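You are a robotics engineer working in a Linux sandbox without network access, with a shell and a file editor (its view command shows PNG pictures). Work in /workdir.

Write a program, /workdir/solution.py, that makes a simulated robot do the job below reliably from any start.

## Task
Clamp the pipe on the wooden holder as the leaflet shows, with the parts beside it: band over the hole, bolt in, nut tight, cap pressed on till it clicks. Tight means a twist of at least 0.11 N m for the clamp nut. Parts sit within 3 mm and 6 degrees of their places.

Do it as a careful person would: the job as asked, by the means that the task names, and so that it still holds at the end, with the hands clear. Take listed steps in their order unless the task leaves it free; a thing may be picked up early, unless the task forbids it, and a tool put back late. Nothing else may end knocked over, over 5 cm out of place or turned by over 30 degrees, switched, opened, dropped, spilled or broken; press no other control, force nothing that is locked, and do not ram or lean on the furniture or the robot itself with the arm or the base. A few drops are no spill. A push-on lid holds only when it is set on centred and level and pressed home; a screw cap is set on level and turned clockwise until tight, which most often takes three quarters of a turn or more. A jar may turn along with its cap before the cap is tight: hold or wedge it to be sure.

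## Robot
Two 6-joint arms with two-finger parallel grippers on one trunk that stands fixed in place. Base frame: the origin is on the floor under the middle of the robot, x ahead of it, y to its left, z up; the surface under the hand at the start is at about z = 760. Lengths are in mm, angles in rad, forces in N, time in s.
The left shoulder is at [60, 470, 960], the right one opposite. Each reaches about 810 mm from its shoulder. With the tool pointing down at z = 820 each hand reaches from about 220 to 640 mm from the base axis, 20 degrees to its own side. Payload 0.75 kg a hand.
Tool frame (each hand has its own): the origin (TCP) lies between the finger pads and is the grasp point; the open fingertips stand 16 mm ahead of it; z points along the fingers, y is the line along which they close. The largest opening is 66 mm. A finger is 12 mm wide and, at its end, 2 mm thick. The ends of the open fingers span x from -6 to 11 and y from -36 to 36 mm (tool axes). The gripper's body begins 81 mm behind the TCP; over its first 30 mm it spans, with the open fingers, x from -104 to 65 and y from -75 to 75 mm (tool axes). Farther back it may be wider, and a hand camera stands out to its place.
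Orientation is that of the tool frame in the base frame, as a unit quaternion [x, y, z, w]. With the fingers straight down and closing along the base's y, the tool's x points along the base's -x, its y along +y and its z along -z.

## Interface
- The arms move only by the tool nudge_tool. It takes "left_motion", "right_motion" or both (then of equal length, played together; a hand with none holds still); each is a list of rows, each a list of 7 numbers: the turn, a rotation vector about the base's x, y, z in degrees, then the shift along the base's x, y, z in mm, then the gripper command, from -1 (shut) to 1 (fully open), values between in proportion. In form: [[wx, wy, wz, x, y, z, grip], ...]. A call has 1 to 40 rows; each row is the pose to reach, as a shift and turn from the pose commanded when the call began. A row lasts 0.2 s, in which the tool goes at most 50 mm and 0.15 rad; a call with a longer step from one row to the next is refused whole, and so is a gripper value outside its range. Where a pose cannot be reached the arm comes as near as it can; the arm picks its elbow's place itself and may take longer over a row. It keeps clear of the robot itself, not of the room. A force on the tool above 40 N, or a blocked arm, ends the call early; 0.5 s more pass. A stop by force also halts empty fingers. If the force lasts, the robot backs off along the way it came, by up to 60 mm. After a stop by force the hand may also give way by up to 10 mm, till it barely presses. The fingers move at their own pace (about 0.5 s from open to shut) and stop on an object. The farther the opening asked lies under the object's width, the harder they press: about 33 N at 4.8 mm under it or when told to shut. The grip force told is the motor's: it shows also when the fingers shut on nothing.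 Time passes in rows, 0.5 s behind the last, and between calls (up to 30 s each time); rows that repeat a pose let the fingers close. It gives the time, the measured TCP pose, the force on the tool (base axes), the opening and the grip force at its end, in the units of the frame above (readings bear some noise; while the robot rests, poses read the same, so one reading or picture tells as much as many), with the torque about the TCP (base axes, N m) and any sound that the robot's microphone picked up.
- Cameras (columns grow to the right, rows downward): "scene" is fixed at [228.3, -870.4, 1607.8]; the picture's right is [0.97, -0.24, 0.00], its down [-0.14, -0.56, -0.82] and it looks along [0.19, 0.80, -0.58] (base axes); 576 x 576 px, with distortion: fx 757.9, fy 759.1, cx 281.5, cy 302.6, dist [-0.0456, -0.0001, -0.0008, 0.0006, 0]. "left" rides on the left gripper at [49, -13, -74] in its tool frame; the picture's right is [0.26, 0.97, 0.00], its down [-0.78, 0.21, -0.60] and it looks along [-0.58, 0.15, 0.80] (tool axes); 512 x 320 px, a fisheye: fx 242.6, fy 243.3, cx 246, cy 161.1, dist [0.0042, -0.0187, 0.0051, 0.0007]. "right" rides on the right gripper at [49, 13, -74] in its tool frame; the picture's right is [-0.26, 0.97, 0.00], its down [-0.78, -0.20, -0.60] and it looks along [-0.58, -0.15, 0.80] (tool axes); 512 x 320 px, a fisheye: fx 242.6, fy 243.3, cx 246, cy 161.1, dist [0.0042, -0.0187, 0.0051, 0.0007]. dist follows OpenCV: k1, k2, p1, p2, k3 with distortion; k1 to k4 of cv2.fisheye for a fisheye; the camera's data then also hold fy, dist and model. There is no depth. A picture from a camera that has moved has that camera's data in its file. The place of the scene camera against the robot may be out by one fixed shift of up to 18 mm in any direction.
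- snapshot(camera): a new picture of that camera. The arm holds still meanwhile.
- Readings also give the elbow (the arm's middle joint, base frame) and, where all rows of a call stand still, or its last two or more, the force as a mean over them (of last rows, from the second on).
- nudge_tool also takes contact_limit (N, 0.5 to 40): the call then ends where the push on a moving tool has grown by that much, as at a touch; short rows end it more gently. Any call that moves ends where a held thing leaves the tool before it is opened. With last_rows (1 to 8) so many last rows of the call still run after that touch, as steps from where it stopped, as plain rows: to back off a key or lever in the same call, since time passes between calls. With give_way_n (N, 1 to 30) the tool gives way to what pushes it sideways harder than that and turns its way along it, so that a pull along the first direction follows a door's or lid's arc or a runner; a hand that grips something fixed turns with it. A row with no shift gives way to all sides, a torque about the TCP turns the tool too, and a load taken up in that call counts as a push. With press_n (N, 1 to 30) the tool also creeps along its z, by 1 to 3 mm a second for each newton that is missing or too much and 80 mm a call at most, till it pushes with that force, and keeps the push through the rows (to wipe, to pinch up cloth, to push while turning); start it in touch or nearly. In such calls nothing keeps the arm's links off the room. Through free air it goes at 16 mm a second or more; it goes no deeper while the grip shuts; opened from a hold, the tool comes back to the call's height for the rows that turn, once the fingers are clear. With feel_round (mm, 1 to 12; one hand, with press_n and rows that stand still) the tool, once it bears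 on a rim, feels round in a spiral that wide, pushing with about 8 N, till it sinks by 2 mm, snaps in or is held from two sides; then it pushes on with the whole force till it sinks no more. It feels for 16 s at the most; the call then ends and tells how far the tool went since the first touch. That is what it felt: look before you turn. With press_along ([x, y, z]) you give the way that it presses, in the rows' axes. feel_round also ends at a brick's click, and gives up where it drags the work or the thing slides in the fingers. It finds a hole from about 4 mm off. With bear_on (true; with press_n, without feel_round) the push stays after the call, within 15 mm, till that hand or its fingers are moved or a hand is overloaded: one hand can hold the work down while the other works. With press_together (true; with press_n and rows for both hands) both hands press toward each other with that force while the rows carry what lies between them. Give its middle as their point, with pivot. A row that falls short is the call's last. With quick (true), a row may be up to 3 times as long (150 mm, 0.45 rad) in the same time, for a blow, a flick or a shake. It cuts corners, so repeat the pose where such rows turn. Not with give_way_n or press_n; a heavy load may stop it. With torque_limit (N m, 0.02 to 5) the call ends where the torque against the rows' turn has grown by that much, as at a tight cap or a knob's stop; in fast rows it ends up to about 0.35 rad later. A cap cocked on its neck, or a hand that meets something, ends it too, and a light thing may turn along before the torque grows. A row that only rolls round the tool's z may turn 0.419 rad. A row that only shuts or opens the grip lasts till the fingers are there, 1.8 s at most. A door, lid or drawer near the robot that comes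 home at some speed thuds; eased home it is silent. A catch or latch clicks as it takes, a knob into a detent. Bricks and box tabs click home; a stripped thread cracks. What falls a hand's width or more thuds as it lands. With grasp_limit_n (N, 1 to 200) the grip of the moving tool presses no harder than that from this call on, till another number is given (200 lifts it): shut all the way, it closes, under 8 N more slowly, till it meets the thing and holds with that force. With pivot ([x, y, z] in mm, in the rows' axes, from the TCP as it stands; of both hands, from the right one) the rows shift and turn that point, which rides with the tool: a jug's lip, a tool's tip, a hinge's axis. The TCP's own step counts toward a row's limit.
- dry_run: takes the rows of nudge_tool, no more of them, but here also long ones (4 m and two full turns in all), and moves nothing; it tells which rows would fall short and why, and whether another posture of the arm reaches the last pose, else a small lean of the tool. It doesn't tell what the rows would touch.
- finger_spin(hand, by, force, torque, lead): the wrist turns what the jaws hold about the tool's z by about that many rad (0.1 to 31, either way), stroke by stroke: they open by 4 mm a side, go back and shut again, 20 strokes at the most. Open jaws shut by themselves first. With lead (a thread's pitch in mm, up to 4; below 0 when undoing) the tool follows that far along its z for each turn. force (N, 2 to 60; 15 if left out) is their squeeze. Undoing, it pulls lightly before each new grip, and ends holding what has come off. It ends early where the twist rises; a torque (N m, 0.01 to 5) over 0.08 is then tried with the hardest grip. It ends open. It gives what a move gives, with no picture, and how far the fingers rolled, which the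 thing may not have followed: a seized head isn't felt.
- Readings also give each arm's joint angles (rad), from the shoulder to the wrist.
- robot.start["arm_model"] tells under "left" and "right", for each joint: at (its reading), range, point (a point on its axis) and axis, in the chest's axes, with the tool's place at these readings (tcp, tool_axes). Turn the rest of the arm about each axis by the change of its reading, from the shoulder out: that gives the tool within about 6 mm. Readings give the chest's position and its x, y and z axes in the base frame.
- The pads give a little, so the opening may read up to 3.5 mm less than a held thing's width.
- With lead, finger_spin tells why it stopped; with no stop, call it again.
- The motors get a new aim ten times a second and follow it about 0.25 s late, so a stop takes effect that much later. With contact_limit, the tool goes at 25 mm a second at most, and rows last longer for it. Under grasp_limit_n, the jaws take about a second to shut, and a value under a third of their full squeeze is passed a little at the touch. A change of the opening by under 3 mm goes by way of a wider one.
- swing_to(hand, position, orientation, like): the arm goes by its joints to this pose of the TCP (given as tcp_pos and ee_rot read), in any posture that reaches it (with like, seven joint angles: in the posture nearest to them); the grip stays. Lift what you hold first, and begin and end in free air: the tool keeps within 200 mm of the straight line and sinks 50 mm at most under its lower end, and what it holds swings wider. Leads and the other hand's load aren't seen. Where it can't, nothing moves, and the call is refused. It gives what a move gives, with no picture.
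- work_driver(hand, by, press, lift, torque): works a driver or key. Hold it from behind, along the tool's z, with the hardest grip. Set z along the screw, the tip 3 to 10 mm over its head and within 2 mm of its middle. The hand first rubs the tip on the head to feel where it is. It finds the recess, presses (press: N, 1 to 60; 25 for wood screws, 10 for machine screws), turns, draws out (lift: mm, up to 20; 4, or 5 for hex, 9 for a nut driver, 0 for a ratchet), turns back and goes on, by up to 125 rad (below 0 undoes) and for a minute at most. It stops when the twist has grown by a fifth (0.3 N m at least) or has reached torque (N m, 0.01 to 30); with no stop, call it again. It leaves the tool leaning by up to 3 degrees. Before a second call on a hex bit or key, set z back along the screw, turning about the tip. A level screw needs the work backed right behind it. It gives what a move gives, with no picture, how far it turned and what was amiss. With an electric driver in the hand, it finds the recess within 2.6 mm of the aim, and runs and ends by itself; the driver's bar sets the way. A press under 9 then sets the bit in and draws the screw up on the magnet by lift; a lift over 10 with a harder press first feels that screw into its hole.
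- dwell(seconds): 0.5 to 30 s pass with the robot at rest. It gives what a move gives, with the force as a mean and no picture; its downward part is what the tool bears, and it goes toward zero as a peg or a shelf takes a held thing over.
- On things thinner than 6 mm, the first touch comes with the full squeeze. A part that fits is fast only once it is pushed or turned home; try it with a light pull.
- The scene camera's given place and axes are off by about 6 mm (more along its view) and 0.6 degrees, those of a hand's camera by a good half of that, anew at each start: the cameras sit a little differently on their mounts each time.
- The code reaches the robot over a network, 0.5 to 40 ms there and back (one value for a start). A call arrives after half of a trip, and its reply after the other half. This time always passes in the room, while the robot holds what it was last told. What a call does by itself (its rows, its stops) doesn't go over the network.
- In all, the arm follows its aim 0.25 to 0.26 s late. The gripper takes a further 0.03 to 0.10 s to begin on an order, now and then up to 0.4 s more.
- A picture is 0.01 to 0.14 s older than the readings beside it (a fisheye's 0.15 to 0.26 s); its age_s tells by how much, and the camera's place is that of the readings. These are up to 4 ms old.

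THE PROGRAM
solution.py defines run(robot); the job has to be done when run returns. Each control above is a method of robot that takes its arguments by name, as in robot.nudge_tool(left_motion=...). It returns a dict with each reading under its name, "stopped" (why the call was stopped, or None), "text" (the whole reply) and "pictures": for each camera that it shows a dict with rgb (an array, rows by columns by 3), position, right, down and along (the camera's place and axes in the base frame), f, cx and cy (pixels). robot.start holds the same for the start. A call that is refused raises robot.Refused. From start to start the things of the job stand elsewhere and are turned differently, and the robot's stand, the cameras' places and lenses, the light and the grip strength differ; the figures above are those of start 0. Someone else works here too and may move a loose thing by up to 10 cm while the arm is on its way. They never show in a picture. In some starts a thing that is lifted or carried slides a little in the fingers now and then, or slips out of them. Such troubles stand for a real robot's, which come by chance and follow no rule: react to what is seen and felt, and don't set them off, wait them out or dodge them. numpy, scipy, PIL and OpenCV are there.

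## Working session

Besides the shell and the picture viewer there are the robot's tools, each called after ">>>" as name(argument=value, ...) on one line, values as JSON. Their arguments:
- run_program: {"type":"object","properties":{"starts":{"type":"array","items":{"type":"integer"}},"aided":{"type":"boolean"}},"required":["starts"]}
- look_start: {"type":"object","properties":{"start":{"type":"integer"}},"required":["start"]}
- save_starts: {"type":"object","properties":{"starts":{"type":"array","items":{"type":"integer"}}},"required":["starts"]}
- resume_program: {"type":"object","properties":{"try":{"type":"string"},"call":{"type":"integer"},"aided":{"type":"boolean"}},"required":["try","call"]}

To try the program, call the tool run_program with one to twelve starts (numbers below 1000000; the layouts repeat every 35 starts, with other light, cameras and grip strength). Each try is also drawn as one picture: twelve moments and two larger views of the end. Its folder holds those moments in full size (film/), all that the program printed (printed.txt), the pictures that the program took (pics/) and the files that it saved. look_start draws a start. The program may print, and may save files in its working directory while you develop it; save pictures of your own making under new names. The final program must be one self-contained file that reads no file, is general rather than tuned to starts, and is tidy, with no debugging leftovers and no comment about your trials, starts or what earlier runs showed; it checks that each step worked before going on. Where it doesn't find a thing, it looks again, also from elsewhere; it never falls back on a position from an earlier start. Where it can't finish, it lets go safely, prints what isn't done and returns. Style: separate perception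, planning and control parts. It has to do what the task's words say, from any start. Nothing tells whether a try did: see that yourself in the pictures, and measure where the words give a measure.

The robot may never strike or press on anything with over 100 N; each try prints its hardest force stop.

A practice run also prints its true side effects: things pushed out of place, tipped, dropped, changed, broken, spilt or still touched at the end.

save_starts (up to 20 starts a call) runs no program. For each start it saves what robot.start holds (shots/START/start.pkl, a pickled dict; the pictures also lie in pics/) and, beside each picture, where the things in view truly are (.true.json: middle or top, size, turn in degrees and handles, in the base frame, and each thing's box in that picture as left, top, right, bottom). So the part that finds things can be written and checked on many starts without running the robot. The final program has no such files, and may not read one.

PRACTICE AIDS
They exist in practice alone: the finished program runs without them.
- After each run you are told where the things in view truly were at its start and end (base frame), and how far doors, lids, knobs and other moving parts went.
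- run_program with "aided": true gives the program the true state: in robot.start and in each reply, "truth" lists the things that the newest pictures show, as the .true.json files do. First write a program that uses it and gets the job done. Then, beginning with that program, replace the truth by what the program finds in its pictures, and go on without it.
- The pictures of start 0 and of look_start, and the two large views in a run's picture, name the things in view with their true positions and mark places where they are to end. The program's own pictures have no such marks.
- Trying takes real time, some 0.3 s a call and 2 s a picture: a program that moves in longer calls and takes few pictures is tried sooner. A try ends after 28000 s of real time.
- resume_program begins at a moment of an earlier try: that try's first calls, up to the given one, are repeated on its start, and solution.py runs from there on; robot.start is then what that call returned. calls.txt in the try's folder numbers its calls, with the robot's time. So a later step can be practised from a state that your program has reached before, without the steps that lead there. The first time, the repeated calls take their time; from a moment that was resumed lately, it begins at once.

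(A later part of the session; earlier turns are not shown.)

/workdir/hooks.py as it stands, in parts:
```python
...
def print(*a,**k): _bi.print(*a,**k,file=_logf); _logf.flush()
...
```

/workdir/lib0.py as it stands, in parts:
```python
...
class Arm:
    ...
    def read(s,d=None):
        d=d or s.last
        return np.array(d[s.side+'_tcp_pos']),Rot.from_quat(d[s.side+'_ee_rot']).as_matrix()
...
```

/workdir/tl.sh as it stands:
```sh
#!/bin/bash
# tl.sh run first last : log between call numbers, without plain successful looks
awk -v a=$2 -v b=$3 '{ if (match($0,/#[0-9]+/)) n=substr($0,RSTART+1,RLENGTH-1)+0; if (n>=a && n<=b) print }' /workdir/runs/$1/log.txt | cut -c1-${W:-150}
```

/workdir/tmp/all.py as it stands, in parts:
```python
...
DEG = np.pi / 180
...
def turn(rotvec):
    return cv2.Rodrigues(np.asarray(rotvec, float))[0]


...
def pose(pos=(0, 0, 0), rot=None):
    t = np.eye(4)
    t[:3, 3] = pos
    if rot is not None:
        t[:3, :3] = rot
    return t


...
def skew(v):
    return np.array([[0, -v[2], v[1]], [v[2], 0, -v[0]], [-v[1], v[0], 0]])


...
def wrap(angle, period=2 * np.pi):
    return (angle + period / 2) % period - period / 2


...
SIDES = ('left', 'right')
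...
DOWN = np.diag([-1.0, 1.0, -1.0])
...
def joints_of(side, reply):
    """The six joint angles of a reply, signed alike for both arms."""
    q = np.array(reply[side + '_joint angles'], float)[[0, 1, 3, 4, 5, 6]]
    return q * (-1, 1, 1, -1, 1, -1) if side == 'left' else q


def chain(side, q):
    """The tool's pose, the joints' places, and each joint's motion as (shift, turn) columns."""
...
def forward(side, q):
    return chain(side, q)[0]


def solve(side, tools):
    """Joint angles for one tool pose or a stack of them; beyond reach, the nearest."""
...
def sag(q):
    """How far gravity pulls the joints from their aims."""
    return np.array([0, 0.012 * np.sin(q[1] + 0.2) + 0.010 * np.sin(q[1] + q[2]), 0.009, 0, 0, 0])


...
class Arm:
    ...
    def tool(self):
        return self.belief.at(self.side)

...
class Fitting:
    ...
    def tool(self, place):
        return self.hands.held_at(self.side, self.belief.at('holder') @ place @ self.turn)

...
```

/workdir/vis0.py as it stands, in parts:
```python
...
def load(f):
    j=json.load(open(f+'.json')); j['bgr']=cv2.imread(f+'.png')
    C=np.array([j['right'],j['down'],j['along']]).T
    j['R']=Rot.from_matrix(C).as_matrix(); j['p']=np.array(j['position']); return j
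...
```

View /workdir/tmp/a.png

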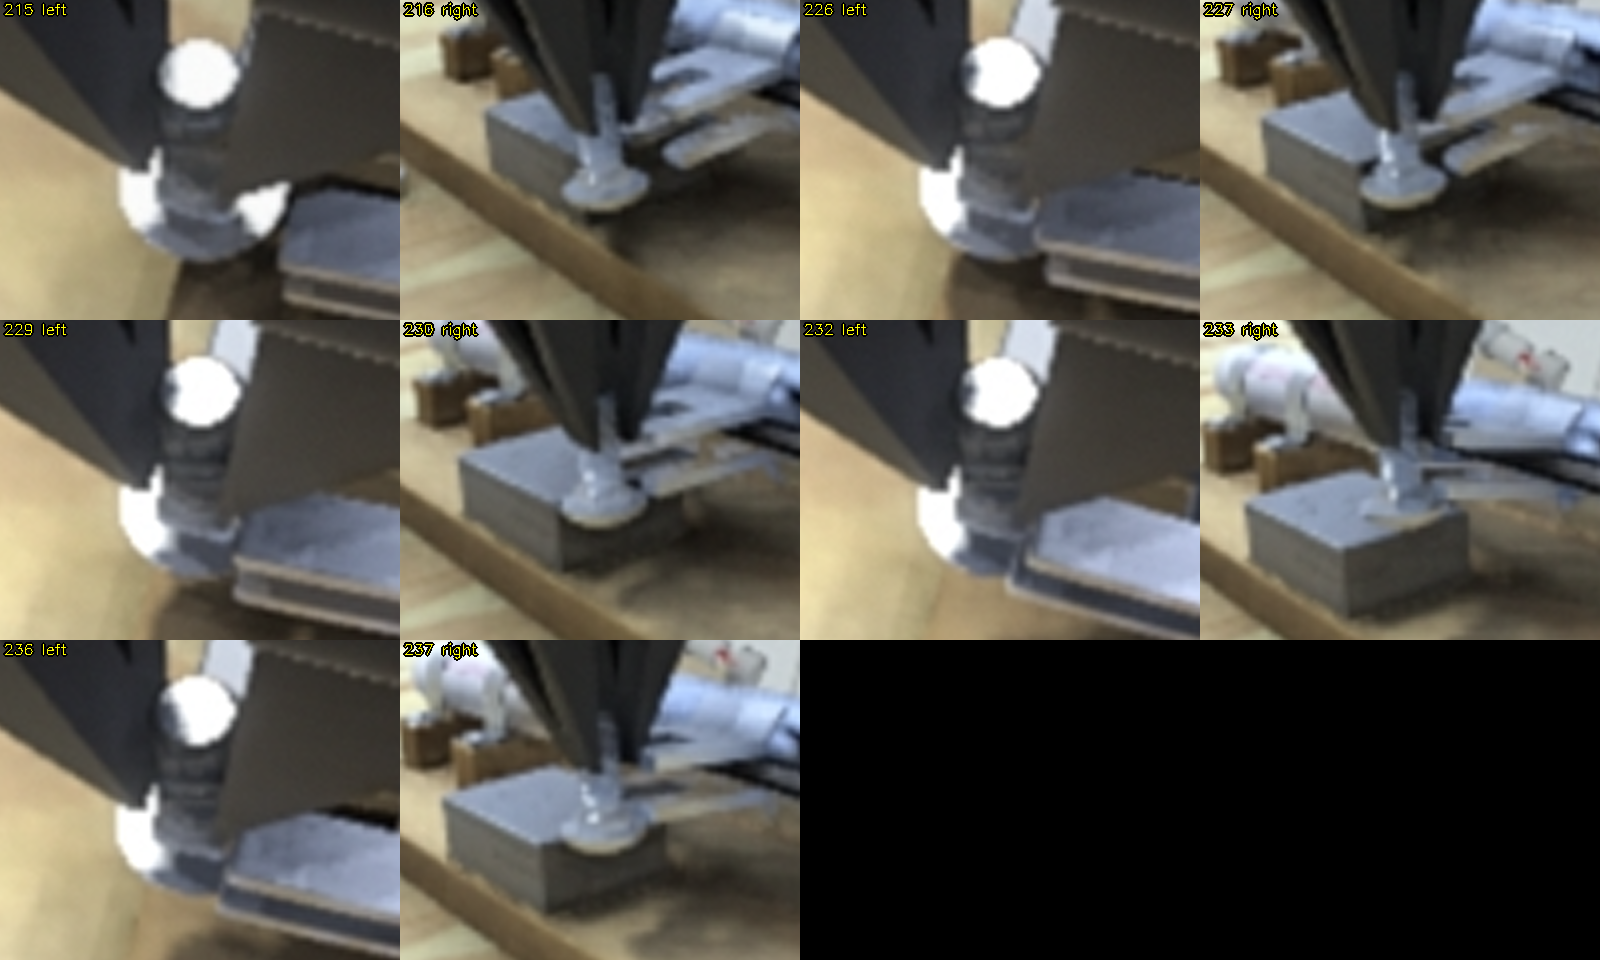

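```bash
cd /workdir && cat tmp/c2.py; cat dev.py | head -30; ./py tmp/c2.py 019_start3 left 183 196
```

```text
import sys,pickle
exec(open('/workdir/dev.py').read())
np.set_printoptions(precision=1,suppress=True,linewidth=200)
run,side,a,b=sys.argv[1],sys.argv[2],int(sys.argv[3]),int(sys.argv[4])
L=pickle.load(open(f'/workdir/runs/{run}/calls.pkl','rb'))
q=joints_of(side,L[0][2]);C=pose(forward(side,q-sag(q))[:3,3],DOWN)
for i in range(1,b+1):
    k,kw,rep=L[i][:3]
    if side+'_motion' not in kw: continue
    m=np.array(kw[side+'_motion'])[-1];C=pose(C[:3,3]+m[3:6],turn(m[:3]*DEG)@C[:3,:3])
    q=joints_of(side,rep)
    if rep['stopped']: C=forward(side,q)
    aim=solve(side,C)
    if i>=a: print(i,len(kw[side+'_motion']),'aim',aim*1000,'aim-q',wrap(aim-q)*1000,rep['stopped'] or '')
import glob,json,pickle,os,time
_src=''.join(open(f).read() for f in sorted(glob.glob('/workdir/src/[a-z]_*.py')))
exec(compile(_src,'/workdir/tmp/all.py','exec'))
open('/workdir/tmp/all.py','w').write(_src)
np.set_printoptions(precision=2,suppress=True,linewidth=200)
def loadpic(f):
    j=json.load(open(f+'.json')); j['rgb']=cv2.imread(f+'.png')[...,::-1].copy(); return j
def draw(pic,items,sc=3,crop=None,size=None,label='',rot=True):
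    """items: (solids, at, others[, colour])"""
    im=cv2.resize(pic.rgb[...,::-1].copy(),None,fx=sc,fy=sc,interpolation=cv2.INTER_CUBIC);allp=[]
    for it in items:
        e=Edges(it[0],inverse(it[1])[:3,3],it[2]);px=pic.project(apply(it[1],e.points));ok=pic.shows(px);allp.append(px)
        for p,o in zip(px,ok):
            cv2.circle(im,tuple(int(v) for v in ((p+.5)*sc-.5)*16),int(16*1.0),(it[3] if len(it)>3 else (0,0,255)) if o else (120,120,0),-1,cv2.LINE_AA,4)
    if crop is not None:
        c=np.vstack(allp[:1]).mean(0) if crop is True else crop
        im=cv2.getRectSubPix(im,(int(size[0]),int(size[1])),tuple(float(v) for v in np.round((np.array(c)+.5)*sc)+.5))
    if rot: im=im[::-1,::-1].copy()
    cv2.putText(im,label,(3,14),0,0.5,(0,0,0),3);cv2.putText(im,label,(3,14),0,0.5,(0,255,255),1)
    return im
def sheet(ims,cols,out='/workdir/tmp/a.png'):
    ims=list(ims)
    while len(ims)%cols: ims.append(ims[0]*0)
    cv2.imwrite(out,np.vstack([np.hstack(ims[i:i+cols]) for i in range(0,len(ims),cols)]))
def calibrate_geometry(make,g,free,data,iters=4,verbose=True):
    """data: list of dict(pic,at,prior,cov,others,args); make(g,*args)->solids"""
    for it in range(iters):
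        H=np.eye(len(free))*0.3;b=np.zeros(len(free));sup=[]
        for d in data:
            args=d.get('args',());S=make(g,*args);oth=d.get('others',())
183 4 aim [-1034.4   851.4   988.3   -41.   1298.5  -876.9] aim-q [ -3.4 -10.6   0.3   1.   -7.5   1.1] 
185 2 aim [-1034.8   873.6  1015.1   -38.5  1243.5  -961.2] aim-q [ -3.8 -11.4  -2.9  -1.5  -6.5 -12.2] 
186 1 aim [-1033.1   852.1  1011.9   -41.8  1240.6  -965. ] aim-q [ -2.1 -32.9  -6.1   0.2  -2.4  -9. ] 
187 1 aim [-1031.8   849.6  1009.9   -35.7  1247.5  -952.7] aim-q [ -0.8 -33.4  -9.1  -0.7   8.5   2.3] 
188 1 aim [-1031.3   847.3  1006.8   -42.3  1254.6  -951.5] aim-q [ -0.3 -33.7 -14.2   1.7   4.6  -7.5] 
189 1 aim [-1030.9   851.8  1005.4   -33.   1245.8  -968.2] aim-q [  0.1 -29.2 -15.6   0.   -0.2  -6.2] 
190 1 aim [-1030.9   851.8  1005.4   -33.   1245.8  -968.2] aim-q [  0.1 -29.2 -15.6  -2.    6.8  -6.2] 
192 2 aim [-1031.1   880.8   990.2   -42.1  1243.5  -949.5] aim-q [ -0.1  -9.2 -16.8  -2.1   0.5  -0.5] 
193 1 aim [-1030.7   889.5   993.2   -36.2  1249.3  -961.9] aim-q [  0.3  -7.5 -11.8   3.8   5.3  -8.9] 
194 1 aim [-1030.4   893.4   994.1   -34.6  1255.4  -960.5] aim-q [  0.6  -7.6 -10.9   0.4   4.4  -7.5] 
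195 1 aim [-1031.    870.1  1013.2   -37.3  1239.5  -961. ] aim-q [  0.  -30.9  -7.8  -2.3   3.5  -3. ] 
196 3 aim [-1031.    870.1  1013.2   -37.3  1239.5  -961. ] aim-q [  0.  -30.9  -9.8  -2.3   3.5  -3. ] 
```

```bash
cd /workdir && cat > tmp/k1.py <<'EOF'
import sys,pickle
exec(open('/workdir/dev.py').read())
np.set_printoptions(precision=1,suppress=True,linewidth=220)
def series(run,side):
    L=pickle.load(open(f'/workdir/runs/{run}/calls.pkl','rb'))
    q=joints_of(side,L[0][2]);C=pose(forward(side,q-sag(q))[:3,3],DOWN);out=[]
    for i in range(1,len(L)):
        k,kw,rep=L[i][:3]
        if side+'_motion' not in kw: continue
        if rep['stopped']: break
        m=np.array(kw[side+'_motion'])[-1];C=pose(C[:3,3]+m[3:6],turn(m[:3]*DEG)@C[:3,:3])
        q=joints_of(side,rep);tool,_,motion=chain(side,q)
        rate=motion[:3]-skew(tool[:3,3])@motion[3:]
        tau=rate.T@np.array(rep[side+'_contact_force'])/1000+motion[3:].T@np.array(rep[side+'_moment'])
        out.append(dict(i=i,C=C,q=q,tau=tau,n=len(kw[side+'_motion']),aim=solve(side,C),m=m,rep=rep))
    return out
if __name__=='__main__':
    run,side,a,b=sys.argv[1],sys.argv[2],int(sys.argv[3]),int(sys.argv[4])
    S=series(run,side)
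    for p,s in zip(S,S[1:]):
        if a<=s['i']<=b: print(s['i'],s['n'],'dq',(s['q']-p['q'])*1000,'daim',(s['aim']-p['aim'])*1000,'aim-q',wrap(s['aim']-s['q'])*1000,'tau',(s['tau']*100).round())
EOF
./py tmp/k1.py 019_start3 left 183 225
```

```text
183 4 dq [  -1.   42.   63.    0. -102.    5.] daim [  -0.3   39.3   82.7    0.2 -109.1    8.3] aim-q [ -3.4 -10.6   0.3   1.   -7.5   1.1] tau [  27. -162.  -87.    7.    2.   -6.]
185 2 dq [  0.  23.  30.   5. -56. -71.] daim [ -0.4  22.3  26.8   2.5 -54.9 -84.3] aim-q [ -3.8 -11.4  -2.9  -1.5  -6.5 -12.2] tau [  47. -129.  -58.   22.   15.    8.]
186 1 dq [ 0.  0.  0. -5. -7. -7.] daim [  1.7 -21.6  -3.2  -3.3  -2.9  -3.9] aim-q [ -2.1 -32.9  -6.1   0.2  -2.4  -9. ] tau [-14.  93.   8.   0. -41.   1.]
187 1 dq [ 0. -2.  1.  7. -4.  1.] daim [ 1.3 -2.5 -2.   6.1  6.9 12.3] aim-q [ -0.8 -33.4  -9.1  -0.7   8.5   2.3] tau [ -37.   -9. -295.  -25. -260.   -9.]
188 1 dq [ 0. -2.  2. -9. 11. 11.] daim [ 0.5 -2.2 -3.1 -6.6  7.1  1.2] aim-q [ -0.3 -33.7 -14.2   1.7   4.6  -7.5] tau [  2.  91.  -9.   6. -58.  -5.]
189 1 dq [  0.   0.   0.  11.  -4. -18.] daim [  0.4   4.5  -1.4   9.3  -8.8 -16.7] aim-q [  0.1 -29.2 -15.6   0.   -0.2  -6.2] tau [-25.  71. -40. -11. -67.   5.]
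190 1 dq [ 0.  0.  0.  2. -7.  0.] daim [0. 0. 0. 0. 0. 0.] aim-q [  0.1 -29.2 -15.6  -2.    6.8  -6.2] tau [ -28.  -57. -284.  -15. -224.   -1.]
192 2 dq [  0.   9. -14.  -9.   4.  13.] daim [ -0.2  29.  -15.2  -9.1  -2.3  18.7] aim-q [ -0.1  -9.2 -16.8  -2.1   0.5  -0.5] tau [-21.  96. 310.   1. 236.  -4.]
193 1 dq [ 0.  7. -2.  0.  1. -4.] daim [  0.4   8.7   3.    5.9   5.8 -12.4] aim-q [  0.3  -7.5 -11.8   3.8   5.3  -8.9] tau [  14. -126.  -58.   14.    8.    7.]
194 1 dq [0. 4. 0. 5. 7. 0.] daim [0.3 3.9 1.  1.5 6.1 1.5] aim-q [  0.6  -7.6 -10.9   0.4   4.4  -7.5] tau [  14. -103.  -62.    1.   -5.   -1.]
195 1 dq [  0.   0.  16.   0. -15.  -5.] daim [ -0.6 -23.4  19.1  -2.7 -15.9  -0.6] aim-q [  0.  -30.9  -7.8  -2.3   3.5  -3. ] tau [  -4.  -79. -298.   -5. -228.    9.]
196 3 dq [0. 0. 2. 0. 0. 0.] daim [0. 0. 0. 0. 0. 0.] aim-q [  0.  -30.9  -9.8  -2.3   3.5  -3. ] tau [  39.  -83. -174.   13. -126.    5.]
197 6 dq [  0. -41. -26.  -3.  76.   0.] daim [  0.8 -48.3 -34.7  -0.4  76.9   2. ] aim-q [  0.8 -38.2 -18.4   0.3   4.3  -1.1] tau [-15. 161.  46.  -1. -43.   0.]
199 21 dq [  399.  -202.   183.   -60.   -33. -1203.] daim [  397.8  -169.4   194.9   -61.    -37.8 -1206.5] aim-q [-0.4 -5.6 -6.5 -0.7 -0.5 -4.6] tau [  25. -113.  -57.    7.    8.   -5.]
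202 9 dq [ -7.  65.  26.   5. -89.  -5.] daim [-11.9  57.4  39.1   4.7 -98.2  -2.4] aim-q [ -5.3 -13.3   6.7  -1.   -9.7  -2. ] tau [  53. -103.  -67.   14.   -4.   -1.]
205 1 dq [0. 1. 4. 0. 2. 0.] daim [ 2.  -4.4 -3.   5.5  5.  -2.2] aim-q [ -3.3 -18.7  -0.3   4.5  -6.7  -4.2] tau [  -8.  -84. -120.  -15.  -57.   -5.]
206 13 dq [ -57.  102. -199.   18.   86.  -66.] daim [ -63.4  112.9 -221.5   12.    98.3  -69.2] aim-q [ -9.7  -7.8 -22.9  -1.4   5.6  -7.3] tau [ 43. 161. 347.  25. 239.   5.]
209 5 dq [ -7.   8. -11. -11.  12.  -4.] daim [-3.4  5.5 -2.8 -9.7  5.5 -2. ] aim-q [ -6.1 -10.3 -14.7  -0.2  -0.9  -5.4] tau [-19. 120. 313.  12. 230.  -1.]
212 11 dq [-56.  -8.  14.  -3. -18. -49.] daim [-55.8  -7.   10.9  -0.8 -12.9 -53.1] aim-q [ -5.9  -9.2 -17.7   2.    4.2  -9.4] tau [  5. 146. 325.  13. 224.   9.]
213 5 dq [  0.  20.   5.   0. -17.  -3.] daim [  6.1  20.4  18.   -2.  -22.7  -1.7] aim-q [ 0.2 -8.8 -4.8 -0.  -1.5 -8.2] tau [ -48. -118.  -73.   -7.   -6.    9.]
214 1 dq [  0.   0.   0.  10. -12.  -2.] daim [ -0.5  -4.3  -3.1  14.8 -14.2  -3.7] aim-q [ -0.3 -13.1  -7.8   4.8  -3.7  -9.9] tau [ 26.  37. 150.  13. 121.   5.]
217 1 dq [  0.   4.   2.  18. -14.  -9.] daim [ -0.3  -2.5  -1.5  10.2 -12.6  -3.8] aim-q [ -0.7 -19.6 -11.4  -3.   -2.3  -4.6] tau [ 42.  92. 110.  17.  64.   1.]
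218 1 dq [  0.   0. -12. -12.   3.   6.] daim [  0.   -3.9 -17.4 -12.7  11.9  13.6] aim-q [ -0.7 -23.5 -16.8  -3.7   6.6   3. ] tau [ -32.  -66. -195.  -16. -141.   -6.]
219 1 dq [0. 0. 2. 3. 7. 1.] daim [ -0.2   5.4   3.3   8.7   9.  -10.2] aim-q [ -0.8 -18.2 -15.4   2.    8.6  -8.2] tau [-18.  51.  65.  -5.  31.   2.]
220 1 dq [ 0.  0. -2.  0. 11. -3.] daim [-0.1 -4.3  2.4  1.5  1.5 -2.4] aim-q [ -0.9 -22.5 -11.1   3.5  -0.9  -7.5] tau [ 23. 129. 103.  17.  26.   6.]
221 1 dq [  0.   0.   0.   4. -13.   0.] daim [  0.    5.8   0.9   1.2 -10.2   2.2] aim-q [ -0.9 -16.7 -10.1   0.7   1.9  -5.4] tau [ 16. -29.  43.   5.  51.   1.]
222 1 dq [ 0.  0.  0. -2. 13.  0.] daim [-0.1 -4.3  0.6 -6.   6.2 -0.3] aim-q [ -1.  -21.   -9.5  -3.2  -4.9  -5.7] tau [-25. 111. 235.   2. 157.  -0.]
223 1 dq [ 0.  0. -4.  2. -9.  0.] daim [ -0.    5.8   0.5  -0.3 -11.   -0. ] aim-q [ -1.  -15.3  -5.   -5.6  -6.9  -5.7] tau [ -7.  37. 108.  -3.  87.   3.]
224 1 dq [ 0.  0.  0. -2.  2.  0.] daim [ 0.   3.4  3.  -2.5  6.4  0.1] aim-q [ -1.  -11.9  -2.   -6.1  -2.5  -5.7] tau [ 33. -53.  53.  18.  68.   5.]
225 6 dq [  7.  47. -82. -12.  75.  10.] daim [  14.7   52.8 -102.6   -5.2   81.3   17.8] aim-q [  6.8  -6.1 -22.7   0.7   3.8   2.2] tau [-60. 120. 327.  -8. 254.  -6.]
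```

```bash
cd /workdir && cat > tmp/k2.py <<'EOF'
exec(open('/workdir/tmp/k1.py').read().split("if __name__")[0])
import matplotlib; matplotlib.use('Agg'); import matplotlib.pyplot as plt
rows=[]
for run in '018_start0 018_start33 019_start14 019_start18 019_start25 019_start3'.split():
  for side in SIDES:
    S=series(run,side)
    for p,s in zip(S,S[1:]):
        q=s['q'];a=s['aim'].copy();lag=wrap(a-q)
        if np.abs(lag[3:]).max()>0.03 or np.abs(s['rep'][side+'_contact_force']).max()>14: continue
        b=q.copy()
        for _ in range(3):
            tool,_,motion=chain(side,b);rate=motion[:3]-skew(tool[:3,3])@motion[3:]
            b[:3]+=np.linalg.solve(rate[:,:3],s['C'][:3,3]-tool[:3,3])
        rows.append(np.r_[q-p['q'],lag+sag(q),b-q+sag(q),q,s['n'],s['tau']])
R=np.array(rows);np.save('tmp/k2.npy',R);print(R.shape)
for j in range(6):
    for sg in(-1,1):
        for lo,hi in((0.0025,0.01),(0.01,0.05),(0.05,9)):
            m=(sg*R[:,j]>lo)&(sg*R[:,j]<=hi)
            mad=lambda x:1.48*np.median(np.abs(x-np.median(x)))*1000
            print(j,sg,lo,m.sum(),'exact %.1f +- %.1f'%(np.median(R[m,6+j])*1000,mad(R[m,6+j])),' pos-only %.1f +- %.1f'%(np.median(R[m,12+j])*1000,mad(R[m,12+j])))
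EOF
./py tmp/k2.py 2>&1 | tail -40
```

```text
Traceback (most recent call last):
  File "/workdir/tmp/k2.py", line 2, in <module>
    import matplotlib; matplotlib.use('Agg'); import matplotlib.pyplot as plt
    ^^^^^^^^^^^^^^^^^
ModuleNotFoundError: No module named 'matplotlib'
```

```bash
cd /workdir && sed -i '/matplotlib/d' tmp/k2.py && ./py tmp/k2.py 2>&1 | tail -40
```

```text
(1060, 31)
0 -1 0.0025 46 exact -5.3 +- 2.4  pos-only -5.7 +- 2.1
0 -1 0.01 51 exact -4.5 +- 2.5  pos-only -4.7 +- 2.3
0 -1 0.05 133 exact -4.4 +- 2.8  pos-only -4.7 +- 3.1
0 1 0.0025 73 exact 4.6 +- 3.0  pos-only 3.8 +- 2.6
0 1 0.01 53 exact 4.6 +- 2.1  pos-only 4.6 +- 2.4
0 1 0.05 147 exact 4.8 +- 3.4  pos-only 4.3 +- 3.1
1 -1 0.0025 51 exact -10.1 +- 10.6  pos-only -10.9 +- 10.2
1 -1 0.01 45 exact -18.1 +- 4.9  pos-only -18.8 +- 4.4
1 -1 0.05 196 exact -8.2 +- 7.5  pos-only -9.8 +- 7.4
1 1 0.0025 102 exact 8.2 +- 4.6  pos-only 8.3 +- 3.7
1 1 0.01 104 exact 9.2 +- 4.5  pos-only 10.2 +- 3.1
1 1 0.05 156 exact 9.1 +- 3.1  pos-only 9.2 +- 3.3
2 -1 0.0025 98 exact -4.8 +- 8.3  pos-only -5.3 +- 5.2
2 -1 0.01 107 exact -7.9 +- 7.5  pos-only -8.8 +- 4.6
2 -1 0.05 161 exact -10.0 +- 5.4  pos-only -8.8 +- 3.7
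2 1 0.0025 81 exact 0.4 +- 6.8  pos-only 2.2 +- 4.6
2 1 0.01 92 exact 5.3 +- 6.3  pos-only 4.8 +- 4.4
2 1 0.05 181 exact 6.0 +- 3.8  pos-only 6.4 +- 3.2
3 -1 0.0025 143 exact -0.9 +- 3.4  pos-only 0.0 +- 0.0
3 -1 0.01 114 exact -0.7 +- 4.3  pos-only 0.0 +- 0.0
3 -1 0.05 132 exact -1.6 +- 2.7  pos-only 0.0 +- 0.0
3 1 0.0025 134 exact 0.2 +- 2.9  pos-only 0.0 +- 0.0
3 1 0.01 114 exact 1.4 +- 3.0  pos-only 0.0 +- 0.0
3 1 0.05 121 exact 1.2 +- 3.4  pos-only 0.0 +- 0.0
4 -1 0.0025 145 exact -0.1 +- 5.0  pos-only 0.0 +- 0.0
4 -1 0.01 137 exact 0.2 +- 5.0  pos-only 0.0 +- 0.0
4 -1 0.05 173 exact -0.6 +- 5.0  pos-only 0.0 +- 0.0
4 1 0.0025 121 exact -0.3 +- 4.8  pos-only 0.0 +- 0.0
4 1 0.01 105 exact 0.8 +- 5.1  pos-only 0.0 +- 0.0
4 1 0.05 192 exact 2.3 +- 4.8  pos-only 0.0 +- 0.0
5 -1 0.0025 119 exact -5.2 +- 6.2  pos-only 0.0 +- 0.0
5 -1 0.01 75 exact -5.1 +- 4.6  pos-only 0.0 +- 0.0
5 -1 0.05 197 exact -4.2 +- 9.0  pos-only 0.0 +- 0.0
5 1 0.0025 115 exact 1.5 +- 3.9  pos-only 0.0 +- 0.0
5 1 0.01 85 exact 1.6 +- 5.6  pos-only 0.0 +- 0.0
5 1 0.05 187 exact 5.6 +- 7.5  pos-only 0.0 +- 0.0
```

```bash
cd /workdir && grep -n "PICK\|FIT_\|HOOK\|SHOVE\|CARRY\|WRIGGLE\|RECOVER\|START_NUT\|^[a-z]*:" runs/019_start18/log.txt | head -40 | cut -c1-80 | tr '\n' ';'; echo; W=140 ./tl.sh 019_start18 8 90 | grep -v " holder " | head -40
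```

```text
27:FIT_BAND  #82 t987;31:PICK right band #84 t998;64:FIT_BOLT  #137 t1203;74:PICK left bolt #161 t1319;82:SHOVE_BAND  #182 t1424;96:HOOK_BAND  #194 t1917;109:WRIGGLE  #207 t1959;123:bolt: the bolt ran into something;124:RECOVER  #221 t2026;130:FIT_BOLT  #235 t2089;136:PICK left bolt #242 t2113;145:SHOVE_BAND  #263 t2180;150:HOOK_BAND  #268 t2193;189:WRIGGLE  #325 t2333;194:CARRY_BAND  #328 t2342;203:WRIGGLE  #334 t2363;217:FIT_NUT  #345 t2391;222:PICK left nut #351 t2413;229:START_NUT  #369 t2446;358:nut: the nut did not get tight;359:RECOVER  #506 t3162;361:FIT_NUT  #513 t3188;466:nut: the nut did not get tight;467:RECOVER  #636 t3803;469:FIT_NUT  #643 t3829;574:nut: the nut did not get tight;575:RECOVER  #778 t4426;
  #8 r leaflet ok 0.51 n30 d1.1/0 (163.0 -81.3 0.2) t0 y-0 E(1.3 -2.5 0.2) T t0 y0
  #10 r leaflet NO 0.28 n35 d0.0/0 (163.0 -81.2 0.2) t0 y-0 E(1.3 -2.5 0.2) T t0 y0
SEARCH  #10 t60
  #33 find band 0.62 ('(47 -189 16)', 'T', '(32 -190 13)') n8
  #33 find cap 0.63 ('(-143 -230 0)', 'T', '(-143 -231 13)') n8
  #33 find socket 0.64 ('(-88 17 0)', 'T', '(-89 16 32)') n8
  #33 find bolt 0.47 ('(-164 3 -0)', 'T', '(-118 -116 15)') n8
  #33 find nut 0.69 ('(-160 5 -0)', 'T', '(-161 3 4)') n8
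  #52 find bolt 0.42 ('(-164 3 -0)', 'T', '(-118 -116 15)') n15
  #82 find bolt 0.48 ('(-164 2 -0)', 'T', '(-118 -116 15)') n26
FIT_BAND  #82 t987
INSPECT band #82 t987
  #84 r band ok 0.42 n221 d1.9/0 (46.1 -189.3 15.7) r-10.7 y6 E(-1.3 -1.2 -0.3) T t11 y7
  #84 plan band ('right', 22, False)
PICK right band #84 t998
  #87 r band ok 0.37 n208 d1.3/0 (46.2 -189.3 15.7) r-10.7 y6 E(-1.1 -1.3 -0.3) T t11 y7
  #90 r band ok 0.38 n201 d0.2/0 (46.2 -189.4 15.7) r-10.7 y6 E(-1.1 -1.3 -0.3) T t11 y7
```

```bash
cd /workdir && W=140 ./tl.sh 019_start18 137 345 | grep -v " holder " | sed 's/slip.*//' | cut -c1-125 | head -130
```

```text
  #137 l band ok 0.36 n219 d0.5/0 (-0.2 0.8 49.4) r-5.2 y-0 E(1.2 -0.5 -0.1) T t5 y0
FIT_BOLT  #137 t1203
INSPECT bolt #137 t1203
  #141 l bolt NO 0.19 n62 d0.0/0 (-163.9 2.3 -0.0) t0 y3 E(-45.7 117.9 -0.0) T t0 y117
SEARCH  #141 t1220
  #153 find bolt 0.68 ('(-118 -116 0)', 'T', '(-118 -116 15)') n6
INSPECT bolt #153 t1268
  #157 r bolt ok 0.38 n67 d1.3/28 (-117.5 -116.0 0.1) t0 y27 E(0.8 -0.3 0.1) T t0 y117
  #159 r bolt ok 0.40 n66 d1.0/4 (-117.2 -115.5 0.1) t0 y23 E(1.1 0.3 0.1) T t0 y117
  #161 r bolt ok 0.37 n67 d0.4/2 (-117.1 -115.4 0.1) t0 y25 E(1.2 0.4 0.1) T t0 y117
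  #161 plan bolt ('left', 0, False)
PICK left bolt #161 t1319
  #165 l bolt ok 0.53 n65 d0.9/4 (-117.4 -115.2 0.1) t0 y-61 E(1.0 0.6 0.1) T t0 y117
  #167 l bolt ok 0.40 n65 d0.8/6 (-117.1 -115.2 0.0) t0 y-67 E(1.2 0.6 0.0) T t0 y117
  #170 l bolt ok 0.43 n66 d0.4/4 (-117.2 -115.3 0.0) t0 y-71 E(1.1 0.5 0.0) T t0 y117
  #176 line l (1.3 -0.4 -0.6)(-0.1 -0.1 -0.0) F(4 -4 2)
  #177 set_gap l 8.0 f 32.1
  #179 l bolt ok 0.47 n30 d1.5/3 (-116.7 -115.0 31.1) t3 y-71 E(0.9 0.4 0.1) T t1 y116 
  #181 l bolt ok 0.45 n31 d0.2/1 (-41.2 27.5 86.8) t1 y0 E(1.7 0.3 -0.2) T t3 y-172 
SHOVE_BAND  #182 t1424
  #184 l band ok 0.35 n135 d0.2/0 (-0.2 0.8 49.3) r-5.3 y-0 E(1.2 -0.5 -0.1) T t5 y0
  #184 l bolt ok 0.42 n31 d0.2/0 (-42.2 27.7 43.3) t1 y-0 E(1.3 0.4 -0.7) T t4 y-173 
  #185 r band ok 0.36 n234 d0.2/0 (-0.2 0.9 49.3) r-5.1 y-0 E(1.1 -0.4 -0.1) T t5 y0
  #185 r bolt ok 0.31 n45 d0.4/0 (-42.3 27.7 43.7) t1 y-0 E(1.1 0.3 -0.3) T t4 y-173 
  MOVED band [450.0, 111.0, 808.0] -> [450.0, 77.0, 808.0] -90.0 4 at #189
  #190 l band ok 0.46 n108 d0.3/1 (0.1 -33.0 49.3) r-6.1 y0 E(1.4 -0.3 -0.4) T t4 y0
  #190 l bolt ok 0.39 n27 d0.1/0 (-42.7 -13.4 44.4) t1 y-0 E(0.7 0.4 -0.6) T t4 y-173 
  #191 r band ok 0.33 n221 d0.4/2 (-0.0 -32.7 49.4) r-4.6 y0 E(1.3 -0.0 0.2) T t4 y0
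  #191 r bolt ok 0.31 n47 d0.1/0 (-42.6 -13.3 44.4) t1 y-0 E(0.9 0.5 -0.6) T t4 y-173 
  #193 l band ok 0.36 n125 d0.7/1 (-0.0 -36.8 49.3) r-6.2 y-0 E(1.3 -0.1 -0.4) T t5 y0
  #193 l bolt ok 0.41 n26 d0.1/0 (-40.1 -16.9 43.7) t1 y0 E(1.4 0.8 -0.3) T t3 y-172 
  #194 r band ok 0.32 n211 d0.2/1 (-0.1 -36.6 49.3) r-5.3 y-0 E(1.3 0.1 -0.2) T t5 y0
  #194 r bolt ok 0.31 n48 d0.6/0 (-40.1 -16.9 44.3) t0 y0 E(1.3 0.9 0.3) T t3 y-172 
HOOK_BAND  #194 t1917
  #198 l band ok 0.35 n34 d0.1/0 (-0.1 -36.7 49.3) r-5.4 y-0 E(1.2 0.0 -0.2) T t5 y0
  #198 l bolt ok 0.50 n28 d0.2/0 (-60.4 -39.7 32.0) t1 y0 E(0.7 -0.1 -0.0) T t2 y-172 
  #199 r band ok 0.33 n196 d0.1/0 (-0.1 -36.7 49.3) r-5.3 y-0 E(1.2 0.0 -0.2) T t5 y0
  #199 r bolt ok 0.43 n51 d0.3/0 (-60.4 -39.7 31.7) t1 y0 E(0.7 -0.2 -0.3) T t2 y-172 
  #203 l band ok 0.32 n26 d0.1/0 (-0.2 -36.8 49.3) r-5.4 y-0 E(0.2 -0.0 -0.2) T t6 y0
  #203 l bolt ok 0.52 n32 d0.2/1 (-55.1 -38.5 29.3) t1 y-1 E(1.1 -0.0 0.3) T t3 y-173 
  #204 r band ok 0.33 n172 d0.1/0 (-0.2 -36.8 49.3) r-5.3 y-0 E(0.2 -0.0 -0.2) T t6 y0
  #204 r bolt ok 0.44 n51 d0.2/0 (-55.0 -38.6 29.2) t1 y-1 E(1.2 -0.1 0.2) T t3 y-173 
  #206 l band ok 0.33 n22 d1.0/0 (0.1 -37.7 49.4) r0.1 y0 E(0.4 1.0 -1.6) T t6 y0
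  #206 l bolt ok 0.50 n29 d0.1/0 (-53.8 -43.5 40.1) t0 y-1 E(0.5 0.1 0.1) T t3 y-173 
  #207 r band ok 0.32 n164 d0.1/1 (0.0 -37.7 49.4) r1.2 y0 E(0.3 1.0 -1.3) T t6 y0
  #207 r bolt ok 0.37 n52 d0.3/0 (-53.7 -43.5 40.0) t1 y-1 E(0.7 -0.0 -0.0) T t3 y-173 
WRIGGLE  #207 t1959
  #209 l band ok 0.28 n21 d0.1/0 (0.0 -37.7 49.3) r0.9 y-0 E(0.3 -0.0 -1.4) T t6 y0
  #209 l bolt ok 0.50 n29 d0.1/0 (-53.7 -43.2 39.9) t1 y-1 E(0.7 -0.6 -0.1) T t3 y-173 
  #210 r band ok 0.32 n164 d0.0/0 (0.0 -37.7 49.3) r1.4 y-0 E(0.3 -0.0 -1.3) T t6 y0
  #210 r bolt ok 0.39 n52 d0.2/0 (-53.5 -43.2 39.8) t1 y-1 E(0.9 -0.7 -0.2) T t3 y-173 
  #213 l band NO 0.18 n33 d0.0/0 (-0.0 -37.7 49.3) r1.0 y0 E(0.3 -0.0 -3.4) T t12 y0
  #213 l bolt ok 0.43 n30 d0.6/1 (-52.5 -43.6 44.9) t2 y-1 E(1.3 -0.9 -0.1) T t7 y-174 
  #214 r band ok 0.32 n166 d0.6/4 (0.0 -38.3 49.3) r4.8 y-0 E(0.4 0.4 -2.4) T t11 y0
  #214 r bolt ok 0.35 n51 d0.4/0 (-52.5 -43.6 44.7) t2 y-1 E(1.3 0.1 -0.4) T t7 y-174 
  #217 l band ok 0.32 n22 d0.2/5 (0.0 -38.4 49.3) r5.5 y0 E(0.4 0.3 -0.1) T t5 y0
  #217 l bolt ok 0.44 n32 d0.4/0 (-54.1 -43.7 39.1) t1 y-1 E(1.4 -0.2 -0.9) T t6 y-174 
  #218 r band ok 0.33 n166 d0.1/1 (0.0 -38.5 49.3) r6.3 y-0 E(0.4 0.2 0.1) T t5 y0
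  #218 r bolt ok 0.42 n52 d0.1/0 (-54.1 -43.7 39.1) t2 y-1 E(1.6 -0.2 -0.9) T t6 y-174 
  #221 nudge_tool: stopped in row 7 (left hand): the force on the tool passed its limit at 40 N (the readings are from after 
bolt: the bolt ran into something
RECOVER  #221 t2026
LAY_ASIDE left #223 t2032
PUT_DOWN left #223 t2032
  #226 l bolt ok 0.41 n32 d0.5/1 (-150.6 149.8 28.8) t1 y0 E(1.0 -0.3 -1.2) T t6 y-173 
  #228 line l (0.3 -0.3 1.8)(0.1 -0.0 -0.1) F(-1 1 9)
  #232 set_gap r 65.5 f 0.1
FIT_BOLT  #235 t2089
INSPECT bolt #235 t2089
  #238 l bolt ok 0.43 n66 d1.3/3 (-150.6 150.4 0.2) t0 y3 E(1.7 -0.9 0.2) T t0 y-173
  #240 l bolt ok 0.41 n66 d0.9/4 (-150.9 150.6 0.1) t0 y7 E(1.4 -0.7 0.1) T t0 y-173
  #242 l bolt ok 0.49 n67 d0.6/4 (-151.0 150.5 0.1) t0 y3 E(1.3 -0.8 0.1) T t0 y-173
  #242 plan bolt ('left', 0, False)
PICK left bolt #242 t2113
  #245 l bolt ok 0.44 n65 d0.8/4 (-151.2 150.5 0.1) t0 y7 E(1.1 -0.7 0.1) T t0 y-173
  #247 l bolt ok 0.41 n65 d0.5/4 (-151.2 150.6 0.1) t0 y3 E(1.1 -0.7 0.1) T t0 y-173
  #251 l bolt ok 0.43 n65 d0.2/10 (-151.2 150.6 0.1) t0 y13 E(1.1 -0.7 0.1) T t0 y-173
  #256 settle l False n4 q2 2.17 (1.0 -0.2 3.3)(0.2 -0.1 0.1) F(3 -3 -4)
  #257 line l (1.6 -0.7 3.8)(-0.2 -0.6 0.2) F(1 -1 3)
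  #258 set_gap l 7.7 f 32.5
  #260 l bolt ok 0.56 n35 d1.2/3 (-151.1 151.3 34.4) t3 y13 E(1.6 0.5 -0.6) T t0 y-173 
  #262 l bolt ok 0.28 n36 d0.4/0 (-44.5 -9.7 80.1) t0 y-0 E(0.7 0.1 0.1) T t3 y174 
SHOVE_BAND  #263 t2180
  #265 l band NO 0.20 n171 d0.0/0 (0.0 -38.6 49.3) r6.3 y-0 E(1.4 0.2 3.1) T t5 y0
  #265 l bolt ok 0.42 n35 d0.2/1 (-38.8 -8.6 45.0) t1 y0 E(0.7 -0.1 -0.0) T t3 y174 
  #266 r band NO 0.23 n219 d0.0/0 (0.0 -38.6 49.3) r6.3 y-0 E(1.4 0.2 3.1) T t5 y0
  #266 r bolt ok 0.38 n55 d0.5/1 (-38.7 -8.6 44.5) t2 y0 E(0.9 -0.1 0.5) T t3 y174 
HOOK_BAND  #268 t2193
  #275 l band ok 0.27 n43 d0.9/0 (0.0 -39.1 49.4) r6.4 y-0 E(1.4 -0.4 3.2) T t5 y0
  #275 l bolt ok 0.48 n36 d0.1/0 (-61.0 -39.7 30.5) t1 y-0 E(1.1 0.0 -0.5) T t3 y173 
  #276 r band ok 0.25 n209 d0.2/0 (0.0 -39.1 49.3) r6.6 y0 E(1.4 -0.4 3.2) T t5 y0
  #276 r bolt ok 0.38 n54 d0.4/0 (-61.0 -39.7 30.7) t1 y-0 E(1.2 -0.1 -0.3) T t3 y173 
  #283 settle l True n7 q2 1.23 (-0.5 0.4 0.9)(-1.1 -1.2 0.1) F(-1 3 0)
  #285 l band ok 0.28 n38 d2.5/0 (0.1 -41.4 49.4) r6.6 y0 E(0.5 0.3 6.2) T t17 y0
  #285 l bolt ok 0.42 n38 d0.4/1 (-49.5 -41.3 34.3) t1 y-0 E(0.9 -0.4 -0.8) T t4 y173 
  #286 r band ok 0.26 n169 d0.2/0 (0.1 -41.5 49.4) r6.7 y0 E(0.5 0.2 6.2) T t17 y0
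  #286 r bolt ok 0.40 n55 d0.2/0 (-49.5 -41.4 34.4) t1 y0 E(0.9 -0.5 -0.6) T t4 y173 
  #288 l band ok 0.34 n63 d0.4/8 (0.0 -41.9 49.3) r-8.4 y0 E(1.5 -0.2 -0.0) T t10 y0
  #288 l bolt ok 0.47 n35 d0.2/1 (-48.2 -41.9 40.4) t1 y-0 E(1.1 -0.0 0.4) T t3 y173 
  #289 r band ok 0.38 n170 d0.0/1 (0.0 -41.9 49.3) r-8.9 y0 E(1.5 -0.2 -0.2) T t10 y0
  #289 r bolt ok 0.39 n52 d0.1/0 (-48.2 -41.9 40.5) t1 y-0 E(1.0 -0.0 -0.5) T t3 y173 
  #294 l band NO 0.24 n52 d0.0/0 (0.0 -41.9 49.3) r-5.4 y-0 E(-1.6 -0.2 6.8) T t32 y0
  #294 l bolt ok 0.46 n37 d0.2/0 (-59.8 -40.4 31.8) t1 y0 E(0.3 -0.7 -0.2) T t2 y173 
  #295 r band NO 0.25 n202 d0.0/0 (0.0 -41.9 49.3) r-5.4 y-0 E(-1.6 -0.2 6.8) T t32 y0
  #295 r bolt ok 0.37 n54 d0.1/0 (-59.9 -40.4 31.8) t1 y0 E(0.3 -0.8 -0.2) T t2 y173 
  #299 l band NO 0.17 n52 d0.0/0 (0.0 -41.9 49.3) r-5.4 y-0 E(-1.6 -0.2 6.8) T t32 y0
  #299 l bolt ok 0.42 n36 d0.2/0 (-49.2 -40.8 30.9) t0 y-0 E(1.0 -0.2 -0.1) T t2 y173 
  #300 r band NO 0.25 n167 d0.0/0 (0.0 -41.9 49.3) r-5.4 y-0 E(-1.6 -0.2 6.8) T t32 y0
  #300 r bolt ok 0.32 n53 d0.0/0 (-49.2 -40.8 30.9) t0 y-0 E(0.1 -0.2 -0.1) T t2 y173 
  #302 l band NO 0.19 n55 d0.0/0 (0.0 -41.9 49.3) r-0.0 y0 E(-1.7 -0.2 8.3) T t32 y0
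  #302 l bolt ok 0.40 n35 d0.1/0 (-49.2 -41.7 38.4) t1 y0 E(0.2 -0.2 0.4) T t3 y173 
  #303 r band ok 0.26 n170 d0.1/5 (-0.0 -41.8 49.3) r-4.9 y-0 E(-1.7 -0.1 6.9) T t32 y0
  #303 r bolt ok 0.39 n56 d0.4/0 (-49.2 -41.8 38.8) t0 y0 E(0.1 -0.2 -0.2) T t3 y173 
  #310 l band NO 0.23 n50 d0.0/0 (0.0 -41.8 49.3) r-5.4 y-0 E(-1.6 -0.1 6.8) T t32 y0
  #310 l bolt ok 0.48 n37 d0.1/0 (-59.7 -40.9 30.0) t1 y-0 E(0.4 -0.2 1.0) T t2 y173 
  #311 r band NO 0.25 n194 d0.0/0 (0.0 -41.8 49.3) r-5.4 y-0 E(-1.6 -0.1 6.8) T t32 y0
  #311 r bolt ok 0.40 n53 d0.1/0 (-59.7 -40.9 30.0) t1 y-0 E(0.4 -0.3 0.0) T t2 y173 
  #319 settle l False n8 q2 1.22 (-0.7 -0.4 1.7)(-1.2 -1.0 -0.0) F(1 -0 2)
  #321 l band NO 0.24 n35 d0.0/0 (-0.0 -41.8 49.3) r-5.4 y-0 E(-1.6 -0.1 6.8) T t32 y0
  #321 l bolt ok 0.41 n38 d0.2/0 (-51.2 -42.3 32.2) t0 y-0 E(1.1 -0.6 1.2) T t3 y173 
  #322 r band NO 0.24 n167 d0.0/0 (0.0 -41.8 49.3) r-5.4 y-0 E(-1.6 -0.1 6.8) T t32 y0
  #322 r bolt ok 0.36 n53 d0.4/0 (-51.1 -42.3 31.8) t0 y-0 E(0.2 -0.6 0.8) T t3 y173 
  #324 l band NO 0.18 n80 d0.0/0 (-0.0 -41.8 49.3) r-0.0 y0 E(-1.7 -0.1 8.3) T t32 y0
  #324 l bolt ok 0.44 n35 d0.1/0 (-47.7 -40.1 37.0) t1 y-0 E(0.6 -0.6 -0.0) T t2 y172 
  #325 r band NO 0.25 n170 d0.0/0 (0.0 -41.8 49.3) r-0.0 y0 E(-1.7 -0.1 8.3) T t32 y0
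  #325 r bolt ok 0.38 n50 d0.3/0 (-47.6 -40.2 37.2) t0 y-0 E(0.6 -0.6 0.2) T t2 y172 
WRIGGLE  #325 t2333
  #327 l band NO 0.21 n70 d0.0/0 (-0.0 -41.8 49.3) r1.0 y0 E(-1.7 -0.1 8.6) T t32 y0
  #327 l bolt ok 0.35 n30 d0.2/0 (-41.4 -43.0 44.0) t0 y0 E(0.8 -0.3 1.0) T t3 y173 
  #328 r band ok 0.25 n163 d0.1/5 (-0.0 -41.7 49.3) r-4.0 y0 E(-1.7 0.0 7.2) T t32 y0
```

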